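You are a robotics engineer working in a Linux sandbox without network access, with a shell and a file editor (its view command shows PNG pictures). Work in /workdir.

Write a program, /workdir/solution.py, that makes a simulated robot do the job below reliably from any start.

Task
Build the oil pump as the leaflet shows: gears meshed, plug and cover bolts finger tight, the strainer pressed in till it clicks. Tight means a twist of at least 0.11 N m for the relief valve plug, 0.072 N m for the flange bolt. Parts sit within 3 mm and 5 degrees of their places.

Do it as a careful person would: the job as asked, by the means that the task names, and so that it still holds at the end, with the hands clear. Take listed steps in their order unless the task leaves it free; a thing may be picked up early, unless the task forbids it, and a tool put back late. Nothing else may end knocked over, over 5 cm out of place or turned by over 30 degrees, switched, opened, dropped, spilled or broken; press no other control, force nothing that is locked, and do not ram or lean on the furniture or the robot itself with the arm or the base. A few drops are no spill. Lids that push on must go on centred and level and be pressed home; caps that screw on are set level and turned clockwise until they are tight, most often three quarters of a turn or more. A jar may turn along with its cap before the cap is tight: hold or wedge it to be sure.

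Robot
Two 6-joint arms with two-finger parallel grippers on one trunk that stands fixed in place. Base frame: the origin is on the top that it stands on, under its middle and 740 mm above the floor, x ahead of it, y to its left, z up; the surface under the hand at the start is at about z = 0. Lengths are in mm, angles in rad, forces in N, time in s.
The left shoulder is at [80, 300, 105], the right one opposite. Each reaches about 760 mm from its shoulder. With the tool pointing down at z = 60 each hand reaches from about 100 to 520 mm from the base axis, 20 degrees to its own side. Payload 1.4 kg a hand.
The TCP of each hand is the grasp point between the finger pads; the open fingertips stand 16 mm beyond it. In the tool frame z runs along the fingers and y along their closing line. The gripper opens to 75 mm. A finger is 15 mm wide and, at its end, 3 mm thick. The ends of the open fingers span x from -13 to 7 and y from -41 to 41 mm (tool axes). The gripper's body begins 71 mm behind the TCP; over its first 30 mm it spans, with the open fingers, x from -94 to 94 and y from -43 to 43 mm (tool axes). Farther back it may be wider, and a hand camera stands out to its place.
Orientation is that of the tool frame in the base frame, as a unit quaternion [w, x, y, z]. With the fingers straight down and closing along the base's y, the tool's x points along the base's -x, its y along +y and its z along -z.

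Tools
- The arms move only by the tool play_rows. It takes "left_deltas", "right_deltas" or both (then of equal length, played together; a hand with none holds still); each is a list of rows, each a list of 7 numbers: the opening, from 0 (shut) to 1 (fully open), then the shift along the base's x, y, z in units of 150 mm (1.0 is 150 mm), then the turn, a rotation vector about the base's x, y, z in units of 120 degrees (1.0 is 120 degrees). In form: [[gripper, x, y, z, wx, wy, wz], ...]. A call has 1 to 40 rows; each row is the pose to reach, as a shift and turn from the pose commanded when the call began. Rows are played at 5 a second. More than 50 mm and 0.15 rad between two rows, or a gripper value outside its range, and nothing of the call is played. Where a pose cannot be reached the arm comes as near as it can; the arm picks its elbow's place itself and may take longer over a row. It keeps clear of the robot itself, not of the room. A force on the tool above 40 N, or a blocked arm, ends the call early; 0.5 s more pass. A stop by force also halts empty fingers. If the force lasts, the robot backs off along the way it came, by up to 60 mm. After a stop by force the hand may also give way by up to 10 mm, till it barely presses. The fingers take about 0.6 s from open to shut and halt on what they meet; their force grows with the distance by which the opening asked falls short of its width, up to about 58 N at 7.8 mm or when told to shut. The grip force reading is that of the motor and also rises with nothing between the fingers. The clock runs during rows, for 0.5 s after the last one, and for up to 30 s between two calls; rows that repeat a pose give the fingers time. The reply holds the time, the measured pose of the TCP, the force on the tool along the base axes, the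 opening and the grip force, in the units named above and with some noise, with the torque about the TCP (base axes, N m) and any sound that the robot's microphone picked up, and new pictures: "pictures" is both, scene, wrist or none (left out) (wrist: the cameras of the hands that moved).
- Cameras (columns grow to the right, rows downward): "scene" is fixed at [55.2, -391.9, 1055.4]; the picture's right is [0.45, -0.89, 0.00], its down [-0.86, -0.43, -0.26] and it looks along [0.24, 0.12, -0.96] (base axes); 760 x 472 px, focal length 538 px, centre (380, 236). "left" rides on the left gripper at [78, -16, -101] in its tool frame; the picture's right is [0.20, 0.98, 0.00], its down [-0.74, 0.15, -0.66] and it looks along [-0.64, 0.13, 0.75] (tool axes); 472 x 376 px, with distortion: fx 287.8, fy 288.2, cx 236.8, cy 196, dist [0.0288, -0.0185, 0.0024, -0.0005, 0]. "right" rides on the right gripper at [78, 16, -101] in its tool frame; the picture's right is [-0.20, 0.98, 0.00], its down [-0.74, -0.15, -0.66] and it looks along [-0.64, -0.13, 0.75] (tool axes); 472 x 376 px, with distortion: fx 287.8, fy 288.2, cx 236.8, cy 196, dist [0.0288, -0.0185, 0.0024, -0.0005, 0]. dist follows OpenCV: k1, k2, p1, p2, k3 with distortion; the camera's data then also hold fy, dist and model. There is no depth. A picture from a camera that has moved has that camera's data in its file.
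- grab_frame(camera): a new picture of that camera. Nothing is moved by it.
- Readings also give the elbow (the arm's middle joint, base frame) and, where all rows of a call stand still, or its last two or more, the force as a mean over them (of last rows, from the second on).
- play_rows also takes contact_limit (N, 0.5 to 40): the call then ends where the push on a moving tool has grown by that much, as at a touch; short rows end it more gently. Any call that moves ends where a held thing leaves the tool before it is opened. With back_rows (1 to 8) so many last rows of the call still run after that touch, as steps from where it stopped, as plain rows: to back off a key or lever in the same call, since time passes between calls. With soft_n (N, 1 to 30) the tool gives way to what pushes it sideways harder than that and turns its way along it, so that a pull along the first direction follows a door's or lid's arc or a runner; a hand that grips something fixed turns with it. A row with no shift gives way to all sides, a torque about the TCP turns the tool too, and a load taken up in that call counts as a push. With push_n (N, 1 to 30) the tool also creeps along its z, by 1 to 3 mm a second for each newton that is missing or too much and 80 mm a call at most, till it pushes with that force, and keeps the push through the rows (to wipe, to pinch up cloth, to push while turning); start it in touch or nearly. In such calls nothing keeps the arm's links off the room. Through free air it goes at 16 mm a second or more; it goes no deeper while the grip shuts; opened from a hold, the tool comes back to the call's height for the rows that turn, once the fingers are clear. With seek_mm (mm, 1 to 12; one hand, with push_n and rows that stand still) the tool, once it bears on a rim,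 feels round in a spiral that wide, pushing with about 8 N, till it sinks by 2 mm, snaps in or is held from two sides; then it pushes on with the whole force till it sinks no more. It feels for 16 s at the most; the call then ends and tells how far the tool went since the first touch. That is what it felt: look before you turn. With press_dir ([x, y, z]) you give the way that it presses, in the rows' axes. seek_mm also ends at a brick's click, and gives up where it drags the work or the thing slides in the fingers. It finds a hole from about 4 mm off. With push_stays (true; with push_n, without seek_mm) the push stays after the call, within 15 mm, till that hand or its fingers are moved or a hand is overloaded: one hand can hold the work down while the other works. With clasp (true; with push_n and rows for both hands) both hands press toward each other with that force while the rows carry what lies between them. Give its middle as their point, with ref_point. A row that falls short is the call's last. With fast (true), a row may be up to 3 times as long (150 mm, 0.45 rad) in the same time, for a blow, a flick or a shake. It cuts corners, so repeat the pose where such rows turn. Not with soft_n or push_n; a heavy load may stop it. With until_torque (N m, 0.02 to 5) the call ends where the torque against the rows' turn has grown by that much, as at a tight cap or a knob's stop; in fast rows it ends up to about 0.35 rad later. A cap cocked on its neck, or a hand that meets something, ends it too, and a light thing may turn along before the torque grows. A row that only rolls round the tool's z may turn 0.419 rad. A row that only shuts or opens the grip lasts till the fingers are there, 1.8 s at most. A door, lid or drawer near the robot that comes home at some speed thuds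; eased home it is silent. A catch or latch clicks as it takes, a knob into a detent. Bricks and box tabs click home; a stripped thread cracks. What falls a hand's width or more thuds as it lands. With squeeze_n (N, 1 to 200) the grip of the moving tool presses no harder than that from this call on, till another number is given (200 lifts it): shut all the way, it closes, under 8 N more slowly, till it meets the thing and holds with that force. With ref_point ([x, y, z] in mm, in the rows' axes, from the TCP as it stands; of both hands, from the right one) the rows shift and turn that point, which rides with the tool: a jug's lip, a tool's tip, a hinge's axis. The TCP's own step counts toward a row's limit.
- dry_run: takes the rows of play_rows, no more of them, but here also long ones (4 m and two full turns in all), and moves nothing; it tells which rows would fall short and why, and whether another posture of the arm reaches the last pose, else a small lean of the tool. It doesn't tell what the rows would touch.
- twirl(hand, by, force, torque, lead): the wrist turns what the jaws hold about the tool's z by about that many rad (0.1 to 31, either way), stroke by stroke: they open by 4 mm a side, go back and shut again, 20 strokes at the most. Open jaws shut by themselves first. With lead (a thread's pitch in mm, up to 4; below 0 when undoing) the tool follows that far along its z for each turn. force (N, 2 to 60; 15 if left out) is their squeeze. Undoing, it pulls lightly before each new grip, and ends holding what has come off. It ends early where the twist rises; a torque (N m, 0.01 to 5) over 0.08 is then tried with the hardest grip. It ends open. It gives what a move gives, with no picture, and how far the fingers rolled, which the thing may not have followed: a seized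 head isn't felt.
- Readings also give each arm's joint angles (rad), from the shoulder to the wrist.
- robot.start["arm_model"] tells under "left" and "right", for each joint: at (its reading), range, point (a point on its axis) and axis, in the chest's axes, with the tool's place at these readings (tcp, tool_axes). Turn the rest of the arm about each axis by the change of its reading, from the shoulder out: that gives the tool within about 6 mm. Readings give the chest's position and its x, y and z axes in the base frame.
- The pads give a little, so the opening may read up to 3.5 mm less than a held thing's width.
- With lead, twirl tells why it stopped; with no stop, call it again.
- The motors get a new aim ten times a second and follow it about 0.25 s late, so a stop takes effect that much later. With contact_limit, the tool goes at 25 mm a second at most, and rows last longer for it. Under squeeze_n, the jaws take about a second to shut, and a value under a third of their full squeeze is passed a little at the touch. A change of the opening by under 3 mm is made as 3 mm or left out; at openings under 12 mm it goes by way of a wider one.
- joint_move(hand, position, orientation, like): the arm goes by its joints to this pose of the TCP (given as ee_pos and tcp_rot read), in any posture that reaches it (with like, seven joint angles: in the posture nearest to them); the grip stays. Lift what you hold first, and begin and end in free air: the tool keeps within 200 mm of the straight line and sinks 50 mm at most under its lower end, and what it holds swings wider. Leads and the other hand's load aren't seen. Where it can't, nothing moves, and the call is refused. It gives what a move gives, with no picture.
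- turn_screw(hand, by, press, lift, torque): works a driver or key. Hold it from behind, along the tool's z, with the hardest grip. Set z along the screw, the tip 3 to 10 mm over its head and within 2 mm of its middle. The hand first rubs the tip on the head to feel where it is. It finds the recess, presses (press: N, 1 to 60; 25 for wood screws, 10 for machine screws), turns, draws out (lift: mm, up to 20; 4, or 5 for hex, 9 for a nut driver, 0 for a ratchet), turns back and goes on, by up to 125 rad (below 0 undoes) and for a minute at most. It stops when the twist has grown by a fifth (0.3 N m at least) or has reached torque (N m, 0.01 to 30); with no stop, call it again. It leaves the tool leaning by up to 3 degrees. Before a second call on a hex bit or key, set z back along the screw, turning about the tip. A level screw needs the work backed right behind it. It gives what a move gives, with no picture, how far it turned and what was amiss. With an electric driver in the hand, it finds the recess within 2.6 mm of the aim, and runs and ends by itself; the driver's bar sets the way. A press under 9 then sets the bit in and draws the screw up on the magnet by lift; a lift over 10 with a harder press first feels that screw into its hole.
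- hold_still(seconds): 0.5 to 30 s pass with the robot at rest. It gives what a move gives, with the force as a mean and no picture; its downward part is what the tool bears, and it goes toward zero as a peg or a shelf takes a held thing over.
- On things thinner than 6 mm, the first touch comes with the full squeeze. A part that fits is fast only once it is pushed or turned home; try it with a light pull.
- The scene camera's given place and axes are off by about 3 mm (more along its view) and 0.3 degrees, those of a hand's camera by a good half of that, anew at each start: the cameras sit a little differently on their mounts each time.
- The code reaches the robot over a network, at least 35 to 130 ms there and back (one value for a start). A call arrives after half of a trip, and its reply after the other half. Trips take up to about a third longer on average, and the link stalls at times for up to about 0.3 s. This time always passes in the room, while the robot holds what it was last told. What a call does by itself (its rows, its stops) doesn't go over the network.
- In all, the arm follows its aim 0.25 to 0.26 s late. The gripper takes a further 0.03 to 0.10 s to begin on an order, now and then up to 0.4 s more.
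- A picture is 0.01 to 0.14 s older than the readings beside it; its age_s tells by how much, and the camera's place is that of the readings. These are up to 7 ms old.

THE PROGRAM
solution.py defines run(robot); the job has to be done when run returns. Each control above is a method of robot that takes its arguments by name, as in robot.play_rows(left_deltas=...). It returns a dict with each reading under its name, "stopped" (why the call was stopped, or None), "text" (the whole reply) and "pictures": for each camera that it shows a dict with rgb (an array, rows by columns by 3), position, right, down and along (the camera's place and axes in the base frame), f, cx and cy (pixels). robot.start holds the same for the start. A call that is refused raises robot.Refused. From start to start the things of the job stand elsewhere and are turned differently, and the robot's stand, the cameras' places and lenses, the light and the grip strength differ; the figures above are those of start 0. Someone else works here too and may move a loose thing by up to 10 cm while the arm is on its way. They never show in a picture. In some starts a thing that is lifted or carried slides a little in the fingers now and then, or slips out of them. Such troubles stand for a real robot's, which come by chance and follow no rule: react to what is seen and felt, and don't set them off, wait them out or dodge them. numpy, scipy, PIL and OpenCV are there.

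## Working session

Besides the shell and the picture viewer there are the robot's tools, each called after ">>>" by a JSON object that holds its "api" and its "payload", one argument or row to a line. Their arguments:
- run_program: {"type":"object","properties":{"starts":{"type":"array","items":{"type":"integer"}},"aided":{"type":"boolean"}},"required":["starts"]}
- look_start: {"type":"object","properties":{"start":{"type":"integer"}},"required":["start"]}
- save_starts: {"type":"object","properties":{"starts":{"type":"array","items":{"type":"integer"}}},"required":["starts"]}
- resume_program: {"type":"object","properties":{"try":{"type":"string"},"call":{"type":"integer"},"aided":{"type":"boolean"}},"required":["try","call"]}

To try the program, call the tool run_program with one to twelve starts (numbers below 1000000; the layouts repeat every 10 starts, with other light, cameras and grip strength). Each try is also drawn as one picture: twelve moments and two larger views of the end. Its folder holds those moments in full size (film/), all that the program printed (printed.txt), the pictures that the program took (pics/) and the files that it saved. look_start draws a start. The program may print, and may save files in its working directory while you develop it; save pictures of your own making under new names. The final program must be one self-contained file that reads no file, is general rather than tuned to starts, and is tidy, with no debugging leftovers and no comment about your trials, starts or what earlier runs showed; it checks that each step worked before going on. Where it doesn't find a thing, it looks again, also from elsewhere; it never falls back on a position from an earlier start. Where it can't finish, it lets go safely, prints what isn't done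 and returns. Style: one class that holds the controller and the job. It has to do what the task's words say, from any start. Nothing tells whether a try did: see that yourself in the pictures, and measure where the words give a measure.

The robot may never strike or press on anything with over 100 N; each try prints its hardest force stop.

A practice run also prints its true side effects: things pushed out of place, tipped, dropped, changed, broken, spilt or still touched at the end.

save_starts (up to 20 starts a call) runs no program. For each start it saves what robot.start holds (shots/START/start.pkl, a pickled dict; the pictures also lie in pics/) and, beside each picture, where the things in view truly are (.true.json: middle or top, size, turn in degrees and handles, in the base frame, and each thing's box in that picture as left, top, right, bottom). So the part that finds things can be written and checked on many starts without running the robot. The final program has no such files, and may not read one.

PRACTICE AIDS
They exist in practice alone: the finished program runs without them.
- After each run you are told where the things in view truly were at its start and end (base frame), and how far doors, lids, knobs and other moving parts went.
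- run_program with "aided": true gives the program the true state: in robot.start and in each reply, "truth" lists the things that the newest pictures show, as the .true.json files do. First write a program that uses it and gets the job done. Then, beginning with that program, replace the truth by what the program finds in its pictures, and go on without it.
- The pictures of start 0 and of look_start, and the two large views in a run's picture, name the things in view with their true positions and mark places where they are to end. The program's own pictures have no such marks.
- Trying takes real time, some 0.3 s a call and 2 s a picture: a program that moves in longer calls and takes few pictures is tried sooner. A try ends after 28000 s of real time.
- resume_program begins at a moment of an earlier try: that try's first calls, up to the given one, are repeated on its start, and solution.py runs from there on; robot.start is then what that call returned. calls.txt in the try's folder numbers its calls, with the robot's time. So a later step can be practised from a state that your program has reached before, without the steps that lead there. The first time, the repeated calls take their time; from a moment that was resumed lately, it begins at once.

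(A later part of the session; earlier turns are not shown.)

```bash
cd /workdir; ls dev; wc -l dev/m*.py; cat dev/build.sh
```

```text
004_start0.pkl
004_start20.pkl
ba0.pkl
ba0.py
ba1.py
ba2.py
base.py
bl.py
build.sh
c1.py
c2.py
c3.py
c4.py
c5.py
c6.py
cal.pkl
cv.py
devlog.py
e1.py
e2.py
e3.py
e4.py
ed.py
em0.py
em1.py
fing0.py
fing1.py
fit2.py
fits.pkl
fitshape.py
fl.py
kin.py
lib.py
m0_head.py
m1_shapes.py
m2_vision.py
m3_arm.py
m4_job.py
m5_run.py
m6_screw.py
m7_all.py
mos.py
n.sh
old
ov.py
plot.py
pm.py
seestat.py
sm.sh
stats.py
t1.py
t10.py
t11.py
t12.py
t13.py
t14.py
t15.py
t16.py
t17.py
t18.py
t19.py
t2.py
t20.py
t21.py
t3.py
t4.py
t5.py
t6.py
t7.py
t8.py
t9.py
tools.py
tr.py
x1.py
x10.py
x11.py
x12.py
x13.py
x14.py
x15.py
x16.py
x17.py
x18.py
x2.py
x3.py
x4.py
x5.py
x6.py
x7.py
x8.py
x9.py
xh.py
   77 dev/m0_head.py
  206 dev/m1_shapes.py
  255 dev/m2_vision.py
   55 dev/m3_arm.py
  472 dev/m4_job.py
  345 dev/m5_run.py
   82 dev/m6_screw.py
   78 dev/m7_all.py
   11 dev/mos.py
 1581 total
#!/bin/sh
# usage: build.sh [dev footer files...]
cd /workdir/dev
if [ $# -eq 0 ]; then cat m[0-9]_*.py | grep -v '^ *self\.note(' | python3 -c "import sys; print(sys.stdin.read().replace('    def note(self, *what):\n        pass\n\n',''),end='')" > ../solution.py
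else cat m[0-9]_*.py devlog.py "$@" > ../solution.py; fi
python3 -m py_compile ../solution.py
```

```bash
cd /workdir/dev; cat m0_head.py m1_shapes.py m3_arm.py
```

```text
"""Builds the oil pump with the right arm, guided by its hand camera.

Every thing is described as a few upright prisms. Their edges are matched to the
pictures, which gives each thing's pose next to the fingers. Lengths are in mm.
"""
import itertools

import cv2
import numpy as np
from scipy.ndimage import map_coordinates
from scipy.optimize import least_squares
from scipy.spatial import ConvexHull
from scipy.spatial.transform import Rotation

inv = np.linalg.inv
norm = np.linalg.norm
rad = np.radians


# ---------------------------------------------------------------- poses

def pose(place=(0, 0, 0), turn=(0, 0, 0)):
    """4 x 4 pose(s) from places and rotation vectors."""
    place, turn = np.asarray(place, float), np.asarray(turn, float)
    out = np.zeros(np.broadcast_shapes(place.shape, turn.shape)[:-1] + (4, 4))
    out[..., :3, :3] = Rotation.from_rotvec(turn.reshape(-1, 3)).as_matrix().reshape(turn.shape + (3,))
    out[..., :3, 3] = place
    out[..., 3, 3] = 1
    return out


def frame(place, axes):
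    """Pose from a place and three roughly orthogonal axes."""
    left, _, right = np.linalg.svd(np.array(axes, float).T)
    out = pose(place)
    out[:3, :3] = left @ right
    return out


def flat(x, y, z=0.0, yaw=0.0):
    """Upright pose(s)."""
    x, y, z, yaw = np.broadcast_arrays(x, y, z, yaw)
    return pose(np.stack([x, y, z], -1), np.stack([0 * yaw, 0 * yaw, yaw], -1))


def twist(poses):
    """Places and rotation vectors of pose(s), as six numbers each."""
    turns = Rotation.from_matrix(poses[..., :3, :3].reshape(-1, 3, 3)).as_rotvec()
    return np.concatenate([poses[..., :3, 3], turns.reshape(poses.shape[:-2] + (3,))], -1)


def nudge(six):
    six = np.asarray(six, float)
    return pose(six[..., :3], six[..., 3:])


def carry(poses, points):
    """The points as the pose(s) place them."""
    return np.asarray(points, float) @ np.swapaxes(poses[..., :3, :3], -1, -2) + poses[..., None, :3, 3]


def yaw_of(where):
    return np.arctan2(where[1, 0], where[0, 0])


def tilt_of(where):
    return np.arccos(np.clip(where[2, 2], -1, 1))


def wrap(angle, period=2 * np.pi):
    return (angle + period / 2) % period - period / 2


def grid(*axes):
    """Every combination of the given values, one to a row."""
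    return np.stack(np.meshgrid(*axes, indexing="ij"), -1).reshape(-1, len(axes)).astype(float)


# ---------------------------------------------------------------- shapes

# Colours as log(red / green), log(blue / green), the grey of the fingers being zero.
GREY, BENCH, WOOD = (-0.04, 0.02), (0.14, -0.13), (0.18, -0.32)
BLUE, BRASS, RED = (-0.34, 0.27), (0.22, -0.85), (0.9, 0.0)


def disc(radius, x=0.0, y=0.0, corners=32, phase=0.0):
    angles = phase + np.arange(corners) * 2 * np.pi / corners
    return np.c_[x + radius * np.cos(angles), y + radius * np.sin(angles)]


def slab(x0, x1, y0, y1, corner=0.0):
    centres = [(x1 - corner, y1 - corner), (x0 + corner, y1 - corner),
               (x0 + corner, y0 + corner), (x1 - corner, y0 + corner)]
    steps = np.linspace(0, 1, 6) if corner else [0]
    return np.array([(x + corner * np.cos((k + s) * np.pi / 2), y + corner * np.sin((k + s) * np.pi / 2))
                     for k, (x, y) in enumerate(centres) for s in steps])


def hull(corners):
    """A convex solid that hides things and is kept clear of."""
    return {"corners": np.asarray(corners, float), "faces": np.unique(ConvexHull(corners).equations.round(4), axis=0)}


def stroke(path, spacing, least=1):
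    """A visible edge along a path, as points with their directions."""
    path = np.asarray(path, float)
    steps = np.diff(path, axis=0)
    lengths = norm(steps, axis=1)
    ends = np.r_[0, np.cumsum(lengths)]
    count = max(least, int(round(ends[-1] / spacing)))
    at = (np.arange(count) + 0.5) * ends[-1] / count
    leg = np.searchsorted(ends, at) - 1
    along = steps[leg] / lengths[leg, None]
    return {"points": path[leg] + along * (at - ends[leg])[:, None], "along": along}


def level(outline, z):
    return np.c_[outline, np.full(len(outline), float(z))]


def rim(outline, z, spacing=2.0):
    return stroke(level(np.r_[outline, outline[:1]], z), spacing, 16)


def prism(outline, low, high):
    return hull(np.r_[level(outline, low), level(outline, high)])


def rod(radius, low, high, x=0.0, y=0.0, rims=(0, 1)):
    """A cylinder: its solid, its sides and those of its two rims that show."""
    return ([prism(disc(radius, x, y, 16), low, high), {"side": np.array([[x, y, low], [x, y, high]]), "radius": radius}]
            + [rim(disc(radius, x, y), (low, high)[k], 1.5) for k in rims])


def nut(flats, low, high, bevel):
    outline, top = (disc(across / np.sqrt(3), corners=6) for across in (flats, flats - 2 * bevel))
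    return [prism(outline, low, high - bevel), rim(outline, low, 1.5), rim(outline, high - bevel, 1.5), rim(top, high, 1.5)]


def paint(colour, places, z):
    return {"spots": level(np.array(places, float), z), "colour": colour}


def moved(pieces, where):
    """The pieces of a shape, put at a pose."""
    out = [dict(piece) for piece in pieces]
    for piece in out:
        for key in piece.keys() & {"corners", "points", "side", "spots"}:
            piece[key] = carry(where, piece[key])
        if "along" in piece:
            piece["along"] = piece["along"] @ where[:3, :3].T
        if "faces" in piece:
            piece["faces"] = piece["faces"] @ inv(where)
    return out


def bulk(pieces):
    """Only the solids of a shape."""
    return [piece for piece in pieces if "corners" in piece]


def shape(pieces):
    """Gathers pieces into the arrays that matching and clearance work on."""
    def pile(rows, *size):
        return np.concatenate([np.zeros((0,) + size)] + list(rows))

    solids = [p["faces"] for p in bulk(pieces)]
    painted = [p for p in pieces if "spots" in p]
    return {"points": pile((p["points"] for p in pieces if "points" in p), 3),
            "along": pile((p["along"] for p in pieces if "points" in p), 3),
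            "sides": [(p["side"], p["radius"]) for p in pieces if "side" in p],
            "spots": pile((p["spots"] for p in painted), 3),
            "colours": pile((np.tile(p["colour"], (len(p["spots"]), 1)) for p in painted), 2),
            "solids": [p["corners"] for p in bulk(pieces)], "faces": pile(solids, 4),
            "firsts": np.cumsum([0] + [len(faces) for faces in solids])[:-1]}


PITCH = 2 * np.pi / 8
TOOTH = [(10.9, 2.5), (14.0, 2.86), (16.2, 2.63), (18.0, 1.9), (20.1, 0.78)]


def gear(low, high):
    """Eight teeth, the first of them along x."""
    flank = np.array(TOOTH)
    tooth = np.r_[flank * [1, -1], flank[::-1]]
    teeth = [carry(flat(0, 0, 0, k * PITCH), level(tooth, 0))[:, :2] for k in range(8)]
    tips = [outline[4:6].mean(0) for outline in teeth]
    return ([prism(outline, low, high) for outline in teeth]
            + [prism(disc(11.1, corners=16), low, high), rim(np.concatenate(teeth), high, 1.6),
               rim(np.concatenate(teeth), low, 2.4), paint(GREY, disc(9, corners=8), high)]
            + [stroke([(*tip, low + 2), (*tip, high - 2)], 3) for tip in tips])


BOLT_HOLES = [(40, 28), (-40, -28), (40, -28), (-40, 28)]
DOWEL_HOLES = [(-18, 31), (18, 31)]
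DRIVE_AXIS, IDLER_AXIS, TOWER, BOSS = (-16.17, 0), (16.17, 0), (82, 0), (0, -16)
FLOOR, DECK, LID, BOSS_TOP, BLOCK_TOP = 46.0, 72.0, 8.2, 26.0, 22.0
FLANGE = slab(-52, 52, -40, 40, 12.3)

# Each part has its origin in the middle of its underside.
PARTS = {
    "spindle": rod(5.96, 0.8, 42.1) + [rim(disc(5), 43, 1.5)] + [paint(GREY, disc(3, corners=3), 43)],
    "drive gear": rod(5.96, 0.5, 28, rims=(0,)) + gear(28.2, 53.6),
    "idler gear": gear(0.2, 25.8) + [rim(disc(6.3), 25.8, 1.5), paint(BENCH, disc(36, corners=8), 0)],
    "plunger": rod(7.85, 1, 7) + rod(6.4, 7, 15, rims=()) + rod(7.85, 15, 21) + [paint(BRASS, disc(3, corners=6), 22)],
    "spring": rod(6.85, 1.0, 25.3, rims=(0,)) + [paint(RED, disc(5, corners=6), 24)],
    "plug": rod(7.9, 0.4, 8, rims=(0,)) + nut(22.1, 8.5, 20, 0.9) + [paint(GREY, disc(5, corners=3), 20)],
    "dowel": rod(5, 0.9, 19.4) + [paint(GREY, disc(1.5, corners=2), 20)],
    "cover": ([prism(FLANGE, 0, LID), rim(FLANGE, LID, 4), rim(FLANGE, 0.2, 6), rim(disc(8.1, *BOSS), BOSS_TOP - 1.0),
               paint(GREY, slab(-28, 28, -28, 14, 14)[::2], LID), paint(BENCH, slab(-68, 68, -56, 56, 40)[::2], 0)]
              + rod(13.7, LID, BOSS_TOP - 0.4, *BOSS)
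              + [rim(disc(4.4, *at), LID) for at in BOLT_HOLES] + [rim(disc(5.2, *at), LID) for at in DOWEL_HOLES]),
    "bolt": (rod(3.9, 0.4, 16, rims=(0,)) + rod(8.25, 16.3, 18.4) + nut(13.1, 18.4, 26, 0.7)
             + [paint(BRASS, disc(3, corners=4), 25)]),
    "strainer": (rod(8, 0.5, 13.7, rims=(0,)) + rod(11.7, 13.7, 18.2) + rod(8, 18.2, 49, rims=(1,)) + rod(28.7, 60, 70, rims=(1,))
                 + [hull(np.r_[level(disc(8.2, corners=16), 49), level(disc(28.7, corners=16), 60)]),
                    rim(disc(25.6), 70, 3), rim(disc(28.7), 60, 3), paint(GREY, disc(18, corners=8), 70)]),
}

PLATE = slab(-94.9, 124.4, -64.6, 64.6)
BODY = ([prism(PLATE, 0, 7.8), rim(PLATE, 7.8, 6), prism(slab(-54, 54, -42, 42, 12), 8, FLOOR),
         prism(slab(-73, -50, -19, 19), 8, 48), prism(slab(50, 70, -15, 15), 8, 60),
         rim(disc(8.3, *TOWER), 71.6), paint(BLUE, slab(-84, 114, -55, 55, 10)[::2], 8),
         paint(GREY, disc(12, *TOWER, 4), DECK)]
        + [prism(slab(*wall), FLOOR, DECK) for wall in
           ((-44, 44, 20, 40), (-44, 44, -40, -20), (37, 52, -32, 32), (-52, -37, -32, 32))]
        + rod(15.85, 32, 71.6, *TOWER, rims=(1,)))
OPEN_DECK = ([rim(FLANGE, DECK, 4), paint(GREY, slab(-45, 45, -33, 33, 25)[::2], DECK)]
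             + [stroke(level(disc(20.43, corners=40, phase=np.pi)[8:33] * [side, 1] + [side * 16.17, 0], DECK), 2.5)
                for side in (1, -1)]
             + [rim(disc(4.21, *at), DECK) for at in BOLT_HOLES] + [rim(disc(5.1, *at), DECK) for at in DOWEL_HOLES])
# The seam under the cover hardly shows, so this band hides it.
SEAM = [prism(slab(-52.8, 52.8, -40.8, 40.8, 12.5), DECK - 1, DECK + 1)]

BLOCK_OUTLINE = slab(-85, 85, -58, 58, 4)
BLOCK = [prism(BLOCK_OUTLINE, 0, BLOCK_TOP), rim(BLOCK_OUTLINE, BLOCK_TOP, 4),
         paint(WOOD, grid((-75, -25, 28, 75), (-49, 0, 49)), BLOCK_TOP)]
# What stands in each block: the part, its place and the radius of its hole.
STOCK = {
    "parts block": [("spindle", (5, 28, 8), 6.5), ("drive gear", (-50, 28, 6), 6.5), ("plunger", (55, 28, 14), 8.5),
                    ("spring", (55, -30, 12), 7.5), ("dowel", (-50, -30, 14), 5.5), ("dowel", (0, -30, 14), 5.5)],
    "bolt block": ([("plug", (-50, 25, 17), 8.5), ("strainer", (35, 22, 9), 8.5)]
                   + [("bolt", (x, -33, 12), 4.5) for x in (-60, -20, 20, 60)]),
}

SHEET = np.array([(-210, -96, 0), (210, -96, 0), (210, 56, 265), (-210, 56, 265)])
LEAFLET = [hull(np.r_[SHEET, [(-210, 96, 0), (210, 96, 0)]]), stroke(np.r_[SHEET, SHEET[:1]], 8),
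           paint(BENCH, [(-230, -96), (230, -96)], 0)]

STANDS = {block: BLOCK + [rim(disc(radius, *place[:2]), BLOCK_TOP) for _, place, radius in STOCK[block]] for block in STOCK}
STANDS.update(pump=BODY, leaflet=LEAFLET)
MAST = [prism(disc(55, corners=12), 0, 60), prism(disc(35, corners=12), 60, 600)]

# One finger in tool axes, its pad at y = 0: for each z, its back edge and its thickness.
FINGER = np.array([(16, -2, 2.0), (12.5, -7.5, 2.7), (6, -13, 4.0), (0, -16, 5.3), (-8, -19, 6.7),
                   (-34, -42, 17.0), (-52, -66, 25.0), (-72, -90, 25.0)])
FRONT = 6.8


def gripper(width):
    """The fingers at an opening, and the rails behind them."""
    pieces = [prism(slab(-94, 16, -48, 48), -100, -64), prism(slab(-20, 20, -width / 2 - 28, 36 - width / 2), -80, -58)]
    for side in (1, -1):
        cuts = [[(x, side * (width / 2 + y), z) for x in (FRONT, back) for y in (0, thick)] for z, back, thick in FINGER]
        corners = np.array(cuts)
        pieces += [hull(corners[:5].reshape(-1, 3)), hull(corners[4:].reshape(-1, 3)),
                   stroke(corners[:6, 1], 1.5), stroke(corners[:5, 2], 2), stroke(corners[0, :2], 1, 4)]
    return pieces


def hand_balls():
    """Balls that stand for the shut hand when its clearance is reckoned: centre, radius and the share of the opening."""
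    depths = np.r_[16, 13, 10, 6, 0:-73:-8]
    backs, thicks = (np.interp(-depths, -FINGER[:, 0], FINGER[:, k]) for k in (1, 2))
    fingers = [(x, side * y, z, max(0, -z / 12), side / 2) for z, back, thick in zip(depths, backs, thicks)
               for x in np.linspace(back, FRONT, 4) for y in (0, thick) for side in (1, -1)]
    body = grid(np.linspace(-78, 0, 4), np.linspace(-35, 35, 4), [-84], [26], [0])
    heel = [(-84, side * y, -58, 14, side / 2) for y in (5, 28) for side in (1, -1)]
    camera = grid([25, 50, 78], [16], [-102], [22], [0])
    return np.r_[fingers, body, heel, camera]


HAND = hand_balls()

# ---------------------------------------------------------------- the arm

JOINTS = [0, 1, 3, 4, 5, 6]
LEVER = np.array([1, 1, 1, 200, 200, 200.0])


def chain_of(start, hand):
    model, chest = start["arm_model"][hand], np.array(start["chest position"])
    axes = np.array(model["axis"])[JOINTS]
    low, high = np.array(model["range"])[JOINTS].T
    return {"at": np.array(model["at"])[JOINTS], "low": low + 0.03, "high": high - 0.03,
            "points": np.array(model["point"])[JOINTS] + chest, "axes": axes / norm(axes, axis=1)[:, None],
            "tool": frame(model["tcp"] + chest, model["tool_axes"])}


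def forward(chain, angles):
    """The tool's pose(s) at joint angles, their Jacobians and the joints' places."""
    angles = np.asarray(angles, float)
    link, points, axes = pose(np.zeros(angles.shape[:-1] + (3,))), [], []
    for k, (point, axis) in enumerate(zip(chain["points"], chain["axes"])):
        points.append(link[..., :3, :3] @ point + link[..., :3, 3])
        axes.append(link[..., :3, :3] @ axis)
        link = link @ pose(point, axis * (angles[..., k, None] - chain["at"][k])) @ pose(-point)
    tool, points, axes = link @ chain["tool"], np.stack(points, -2), np.stack(axes, -2)
    columns = np.concatenate([np.cross(axes, tool[..., None, :3, 3] - points), axes], -1)
    return tool, np.swapaxes(columns, -1, -2), points


def difference(goal, now):
    """Shift and turn, in base axes, from pose(s) to pose(s)."""
    return np.concatenate([goal[..., :3, 3] - now[..., :3, 3], twist(goal @ inv(now))[..., 3:]], -1)


def inverse(chain, goals, seed, offsets=0.0, lever=LEVER):
    """Joint readings that bring the tool to the goal(s), or as near as they can, and by how much they miss."""
    angles = np.broadcast_to(seed, goals.shape[:-2] + (6,))
    for _ in range(30):
        tool, jacobian, _ = forward(chain, angles + offsets)
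        error, rows = difference(goals, tool) * lever, np.swapaxes(jacobian, -1, -2) * lever
        if abs(error).max() < 0.01:
            break
        damping = (30 + 30 * norm(error, axis=-1))[..., None, None] * np.eye(6)
        for _ in range(2):
            step = np.linalg.solve(rows @ np.swapaxes(rows, -1, -2) + damping, rows @ error[..., None])[..., 0]
            rows = rows * np.where(step > 0, angles < chain["high"], angles > chain["low"])[..., None]
        step /= np.maximum(1, abs(step).max(-1, keepdims=True) / 0.4)
        angles = np.clip(angles + step, chain["low"], chain["high"])
    return angles, norm(error, axis=-1)


def heading(yaw, lean=0.0):
    """Tool orientation(s): fingers down, the camera behind them as seen along `yaw`, leaning out that way."""
    yaw, lean = np.broadcast_arrays(yaw, lean)
    return flat(0, 0, 0, yaw) @ pose(turn=np.stack([0 * lean, np.pi - lean, 0 * lean], -1))
```

```bash
cd /workdir/dev; cat m2_vision.py
```

```text
# ---------------------------------------------------------------- matching shapes to pictures

def develop(picture, white=None):
    """A picture with its lens, its colours and a field of its edges' directions."""
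    rgb = cv2.GaussianBlur(picture["rgb"].astype(np.float32), (0, 0), 0.7)
    logs = np.log(cv2.GaussianBlur(rgb, (0, 0), 0.7) + 1)
    colours = logs[..., [0, 2]] - logs[..., [1, 1]]
    if white is None:
        white = np.median(colours[225:265, 365:400], axis=(0, 1))
    return {"rgb": rgb, "colours": colours - white, "white": white, "field": edge_field(rgb), "blurred": {},
            "focal": np.array([picture["f"], picture.get("fy", picture["f"])]),
            "centre": np.array([picture["cx"], picture["cy"]]), "dist": picture.get("dist", np.zeros(5))}


def contrast(step, around):
    """Size of a step in red, green and blue against the light around it, a change of hue counting more."""
    step = step / (around + 12)
    grey = step.mean(-1, keepdims=True)
    return grey + 2.2 * (step - grey)


def edge_field(rgb):
    """Twice the direction of the edge normals as a vector, of length near 1 at clear edges."""
    gx, gy = (contrast(cv2.Sobel(rgb, cv2.CV_32F, a, 1 - a) / 8, rgb) for a in (1, 0))
    field = np.dstack([(gx * gx - gy * gy).sum(-1), 2 * (gx * gy).sum(-1)])
    return field / ((gx * gx + gy * gy).sum(-1, keepdims=True) + 0.06 ** 2)


def project(view, points):
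    xy = points[..., :2] / np.maximum(points[..., 2:], 1.0)
    x, y = np.moveaxis(np.clip(xy, -1.3, 1.3), -1, 0)
    k1, k2, p1, p2 = view["dist"][:4]
    r2 = x * x + y * y
    radial = r2 * (k1 + k2 * r2)
    bent = np.stack([x * radial + 2 * p1 * x * y + p2 * (r2 + 2 * x * x),
                     y * radial + p1 * (r2 + 2 * y * y) + 2 * p2 * x * y], -1)
    return (xy + bent) * view["focal"] + view["centre"]


def in_picture(view, pixels, margin=3):
    size = np.array(view["rgb"].shape[1::-1])
    return ((pixels > margin) & (pixels < size - 1 - margin)).all(-1)


def read(image, pixels):
    """Interpolated values of a many-channel image."""
    at = [pixels[..., 1], pixels[..., 0]]
    return np.stack([map_coordinates(image[..., k], at, order=1, mode="nearest") for k in range(image.shape[2])], -1)


def hidden(points, model, where, grow):
    """Which points (camera axes) lie behind the solids of a shape, these grown by a margin."""
    if not len(model["faces"]):
        return np.zeros(len(points), bool)
    back = inv(where)
    start = carry(back, points)
    normals, offsets = model["faces"][:, :3].T, model["faces"][:, 3] - grow
    height = start @ normals + offsets
    slope = (back[:3, 3] - start) @ normals + 1e-9
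    crossing = -height / slope
    enter = np.maximum.reduceat(np.where(slope < 0, crossing, 0), model["firsts"], axis=1)
    leave = np.minimum.reduceat(np.where(slope > 0, crossing, 1), model["firsts"], axis=1)
    return (enter < leave).any(1)


def unhidden(view, screens):
    """A mask of the pixels that show none of the screens."""
    mask = np.ones(view["rgb"].shape[:2], np.float32)
    for model, where in screens:
        for corners in model["solids"]:
            placed = carry(where, corners)
            cv2.fillConvexPoly(mask, cv2.convexHull(project(view, placed).astype(np.int32)), float(placed[:, 2].max() < 0))
    return cv2.erode(mask, np.ones((5, 5)))


def showing(view, model, where, screens):
    """The edge points of a shape that the camera sees past the shape itself and past the screens."""
    points, along = [model["points"]], [model["along"]]
    for (low, high), radius in model["sides"]:
        axis = (high - low) / norm(high - low)
        toward = inv(where)[:3, 3] - low
        toward -= axis * (toward @ axis)
        near = min(radius / norm(toward), 1.0)
        toward /= norm(toward)
        for side in (1, -1):
            out = radius * (near * toward + side * np.sqrt(1 - near ** 2) * np.cross(axis, toward))
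            line = stroke([low + out, high + out], 1.5 if radius < 12 else 3, 2)
            points.append(line["points"])
            along.append(line["along"])
    points, along = np.concatenate(points), np.concatenate(along)
    placed = carry(where, points)
    keep = np.flatnonzero(in_picture(view, project(view, placed)) & (placed[:, 2] > 20))
    for screen, at, grow in [(model, where, -0.35)] + [(screen, at, 0.6) for screen, at in screens]:
        keep = keep[~hidden(placed[keep], screen, at, grow)]
    cells = np.round(placed[keep, :2] / placed[keep, 2:] * max(where[2, 3], 100) / 1.3) @ [1, 1e4]
    keep = keep[np.sort(np.unique(cells, return_index=True)[1])]
    return points[keep], along[keep]


def edge_normals(view, where, points, along):
    pixels = project(view, carry(where, points))
    step = project(view, carry(where, points + 0.1 * along)) - pixels
    return pixels, step[..., ::-1] * [-1, 1] / (norm(step, axis=-1, keepdims=True) + 1e-9)


def agreement(field, normals):
    nx, ny = normals[..., 0], normals[..., 1]
    return field[..., 0] * (nx * nx - ny * ny) + field[..., 1] * 2 * nx * ny


def likeness(colours, wanted):
    spread = 0.075 + 0.25 * norm(np.asarray(wanted) - BENCH, axis=-1)
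    return np.exp(-0.5 * (norm(colours - wanted, axis=-1) / spread) ** 2)


def stands_out(view, model, where, colour):
    """How much more of a colour a shape's image has than the pixels round it, from -1 to 1."""
    inside = 1 - unhidden(view, [(model, where)])
    around = cv2.dilate(inside, np.ones((7, 7))) > inside
    inside = cv2.erode(inside, np.ones((7, 7))) > 0
    if not inside.any() or not around.any():
        return 0.0
    own, ground = (np.median(view["colours"][mask], axis=0) for mask in (inside, around))
    toward = colour - ground
    return np.clip((own - ground) @ toward / (0.6 * max(norm(toward), norm(np.subtract(colour, BENCH))) ** 2), -1, 1)


def rate(view, model, where, poses, screens, blur=1.0):
    """How well a shape's edges agree with the picture at each of many poses near a given one."""
    points, along = showing(view, model, where, screens)
    if len(points) < 8:
        return np.zeros(len(poses))
    some = slice(None, None, 1 + len(points) // 260)
    field = view["blurred"].get(blur)
    if field is None:
        field = view["blurred"][blur] = cv2.GaussianBlur(view["field"], (0, 0), blur)
    scores = []
    for batch in np.array_split(poses, 1 + len(poses) // 500):
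        pixels, normals = edge_normals(view, batch, points[some], along[some])
        scores.append((agreement(read(field, pixels), normals) * in_picture(view, pixels)).mean(1))
    return np.concatenate(scores)


def nearest_edges(view, pixels, normals, reach):
    """For each point, the distance along its normal to the likeliest edge, and that edge's weight."""
    steps = np.arange(-reach - 1, reach + 1.1, 0.5)
    line = pixels[:, None] + steps[:, None] * normals[:, None]
    beside = 0.6 * normals[:, None, ::-1] * [-1, 1]
    profile = (read(view["rgb"], line + beside) + read(view["rgb"], line - beside)) / 2
    slope = profile[:, 2:] - profile[:, :-2]
    size = norm(contrast(slope, profile.mean(1, keepdims=True)), axis=-1)
    before, peak, after = size[:, :-2], size[:, 1:-1], size[:, 2:]
    steps = steps[2:-2]
    facing = np.clip(0.4 + agreement(read(view["field"], line[:, 2:-2]), normals[:, None]), 0, 1)
    weight = facing * peak ** 2 / (peak ** 2 + 0.07 ** 2) * ((peak >= before) & (peak > after))
    best = np.arange(len(pixels)), np.argmax(weight * peak ** 0.3 * np.exp(-1.2 * (steps / reach) ** 2), axis=1)
    finer = 0.25 * (before - after)[best] / np.minimum((before - 2 * peak + after)[best], -1e-9)
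    return steps[best[1]] + np.clip(finer, -0.5, 0.5), weight[best]


def refine(view, model, where, screens, prior, spread, reaches=(4, 3, 2, 1.5, 1.5)):
    """Fits a shape's pose (camera axes) to the picture's edges.

    The pose is held to `prior` with the standard deviations `spread`, in the prior's own axes.
    Returns the pose, the share of the edge points that found an edge, and their number.
    """
    six, spread = twist(inv(prior) @ where), np.asarray(spread, float)
    probes = np.r_[np.zeros((1, 6)), np.diag([1e-2] * 3 + [1e-4] * 3)]
    for reach in reaches:
        points, along = showing(view, model, prior @ nudge(six), screens)
        if len(points) < 8:
            return where, 0.0, 0
        pixels, normals = edge_normals(view, prior @ nudge(six + probes), points, along)
        slopes = ((pixels[1:] - pixels[0]) * normals[0]).sum(-1).T / probes[1:].sum(1)
        gaps, weights = nearest_edges(view, pixels[0], normals[0], reach)
        step = np.zeros(6)
        for _ in range(4):
            trust = weights / (1 + ((gaps - slopes @ step) / (0.3 * reach)) ** 2) / 0.6 ** 2
            step = np.linalg.solve(slopes.T * trust @ slopes + np.diag(spread ** -2),
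                                   slopes.T * trust @ gaps - six / spread ** 2)
        six = six + step
    share = np.mean(np.minimum(2 * weights, 1) * (abs(gaps - slopes @ step) < 0.8))
    return prior @ nudge(six), share, len(points)


def sweep(views, model, centre, reach, cell, turns):
    """Seeks a shape standing on the bench anywhere within `reach` of `centre`.

    Each view brings its camera's pose and a mask of the pixels that count.
    Returns the best few (score, pose), best first.
    """
    size = norm(np.r_[model["points"], model["spots"]][:, :2], axis=1).max()
    half, pad = int(reach / cell), int(size / cell) + 2
    axis = np.arange(-half - pad, half + pad + 1) * cell
    ground = np.stack(np.meshgrid(centre[0] + axis, centre[1] + axis), -1)
    levels, maps = {}, {}

    def seen_at(z):
        if z not in levels:
            field, colours, weight = 0.0, 0.0, 1e-3
            for view in views:
                points = carry(inv(view["camera"]), np.dstack([ground, np.full(ground.shape[:2], z)]))
                pixels = project(view, points).astype(np.float32)
                rgb, tint, free = (cv2.remap(view[key], pixels, None, cv2.INTER_LINEAR)
                                   for key in ("rgb", "colours", "free"))
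                near = cv2.erode(free, np.ones((3, 3)))[..., None] * (300 / np.maximum(points[..., 2:], 100)) ** 2
                field, colours, weight = field + near * edge_field(rgb), colours + near * tint, weight + near
            levels[z] = cv2.GaussianBlur(field / weight, (0, 0), 0.8), colours / weight, weight[..., 0] > 0.01
        return levels[z]

    def response(z, kind):
        if (z, kind) not in maps:
            field, colours, known = seen_at(z)
            if isinstance(kind, tuple):
                value = likeness(colours, kind) - 0.3
            else:
                value = agreement(field, np.array([-np.sin(kind * np.pi / 8), np.cos(kind * np.pi / 8)]))
            maps[z, kind] = (value * known).astype(np.float32)
        return maps[z, kind]

    lying = np.flatnonzero(abs(model["along"][:, 2]) < 0.1)
    lying = lying[~hidden(model["points"][lying] - [0, 0, 1e4], model, pose([0, 0, -1e4]), -0.35)]
    lying = lying[::1 + len(lying) // 170]
    places = np.r_[model["points"][lying], model["spots"]]
    weights = np.r_[np.full(len(lying), 1 / len(lying)), np.full(len(model["spots"]), 0.6 / len(model["spots"]))]
    heights = 4.0 * np.round(places[:, 2] / 4)
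    best = np.full((2 * half + 1,) * 2, -1.0, np.float32)
    best_turn = np.zeros(best.shape)
    for turn in turns:
        cells = np.round(carry(flat(0, 0, 0, turn), places)[:, :2] / cell).astype(int) + pad
        ways = np.round((np.arctan2(*model["along"][lying, 1::-1].T) + turn) * 8 / np.pi).astype(int) % 8
        score = np.zeros_like(best)
        for (i, j), z, kind, weight in zip(cells, heights, list(ways) + list(map(tuple, model["colours"])), weights):
            cv2.scaleAdd(response(z, kind)[j:j + len(best), i:i + len(best)], weight, score, score)
        best_turn[score > best] = turn
        best = np.maximum(best, score)
    found = []
    for _ in range(4):
        j, i = np.unravel_index(best.argmax(), best.shape)
        found.append((float(best[j, i]), flat(*ground[j + pad, i + pad], 0, best_turn[j, i])))
        cv2.circle(best, (int(i), int(j)), int(20 / cell), -1.0, -1)
    return found


def clearance(centres, radii, model, most=60.0):
    """Distance of balls from a shape's solids, up to `most`; below zero inside them."""
    corners, radii = np.concatenate(model["solids"]), np.broadcast_to(radii, centres.shape[:-1])
    near = (np.maximum(corners.min(0) - centres, centres - corners.max(0)).max(-1) - radii < most)
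    faces, gaps = model["faces"].astype(np.float32), np.full(near.shape, most)
    if near.any():
        batches = np.array_split(centres[near].astype(np.float32), 1 + near.sum() // 4000)
        found = [np.maximum.reduceat(batch @ faces[:, :3].T + faces[:, 3], model["firsts"], axis=1).min(1) for batch in batches]
        gaps[near] = np.minimum(np.concatenate(found) - radii[near], most)
    return gaps
```

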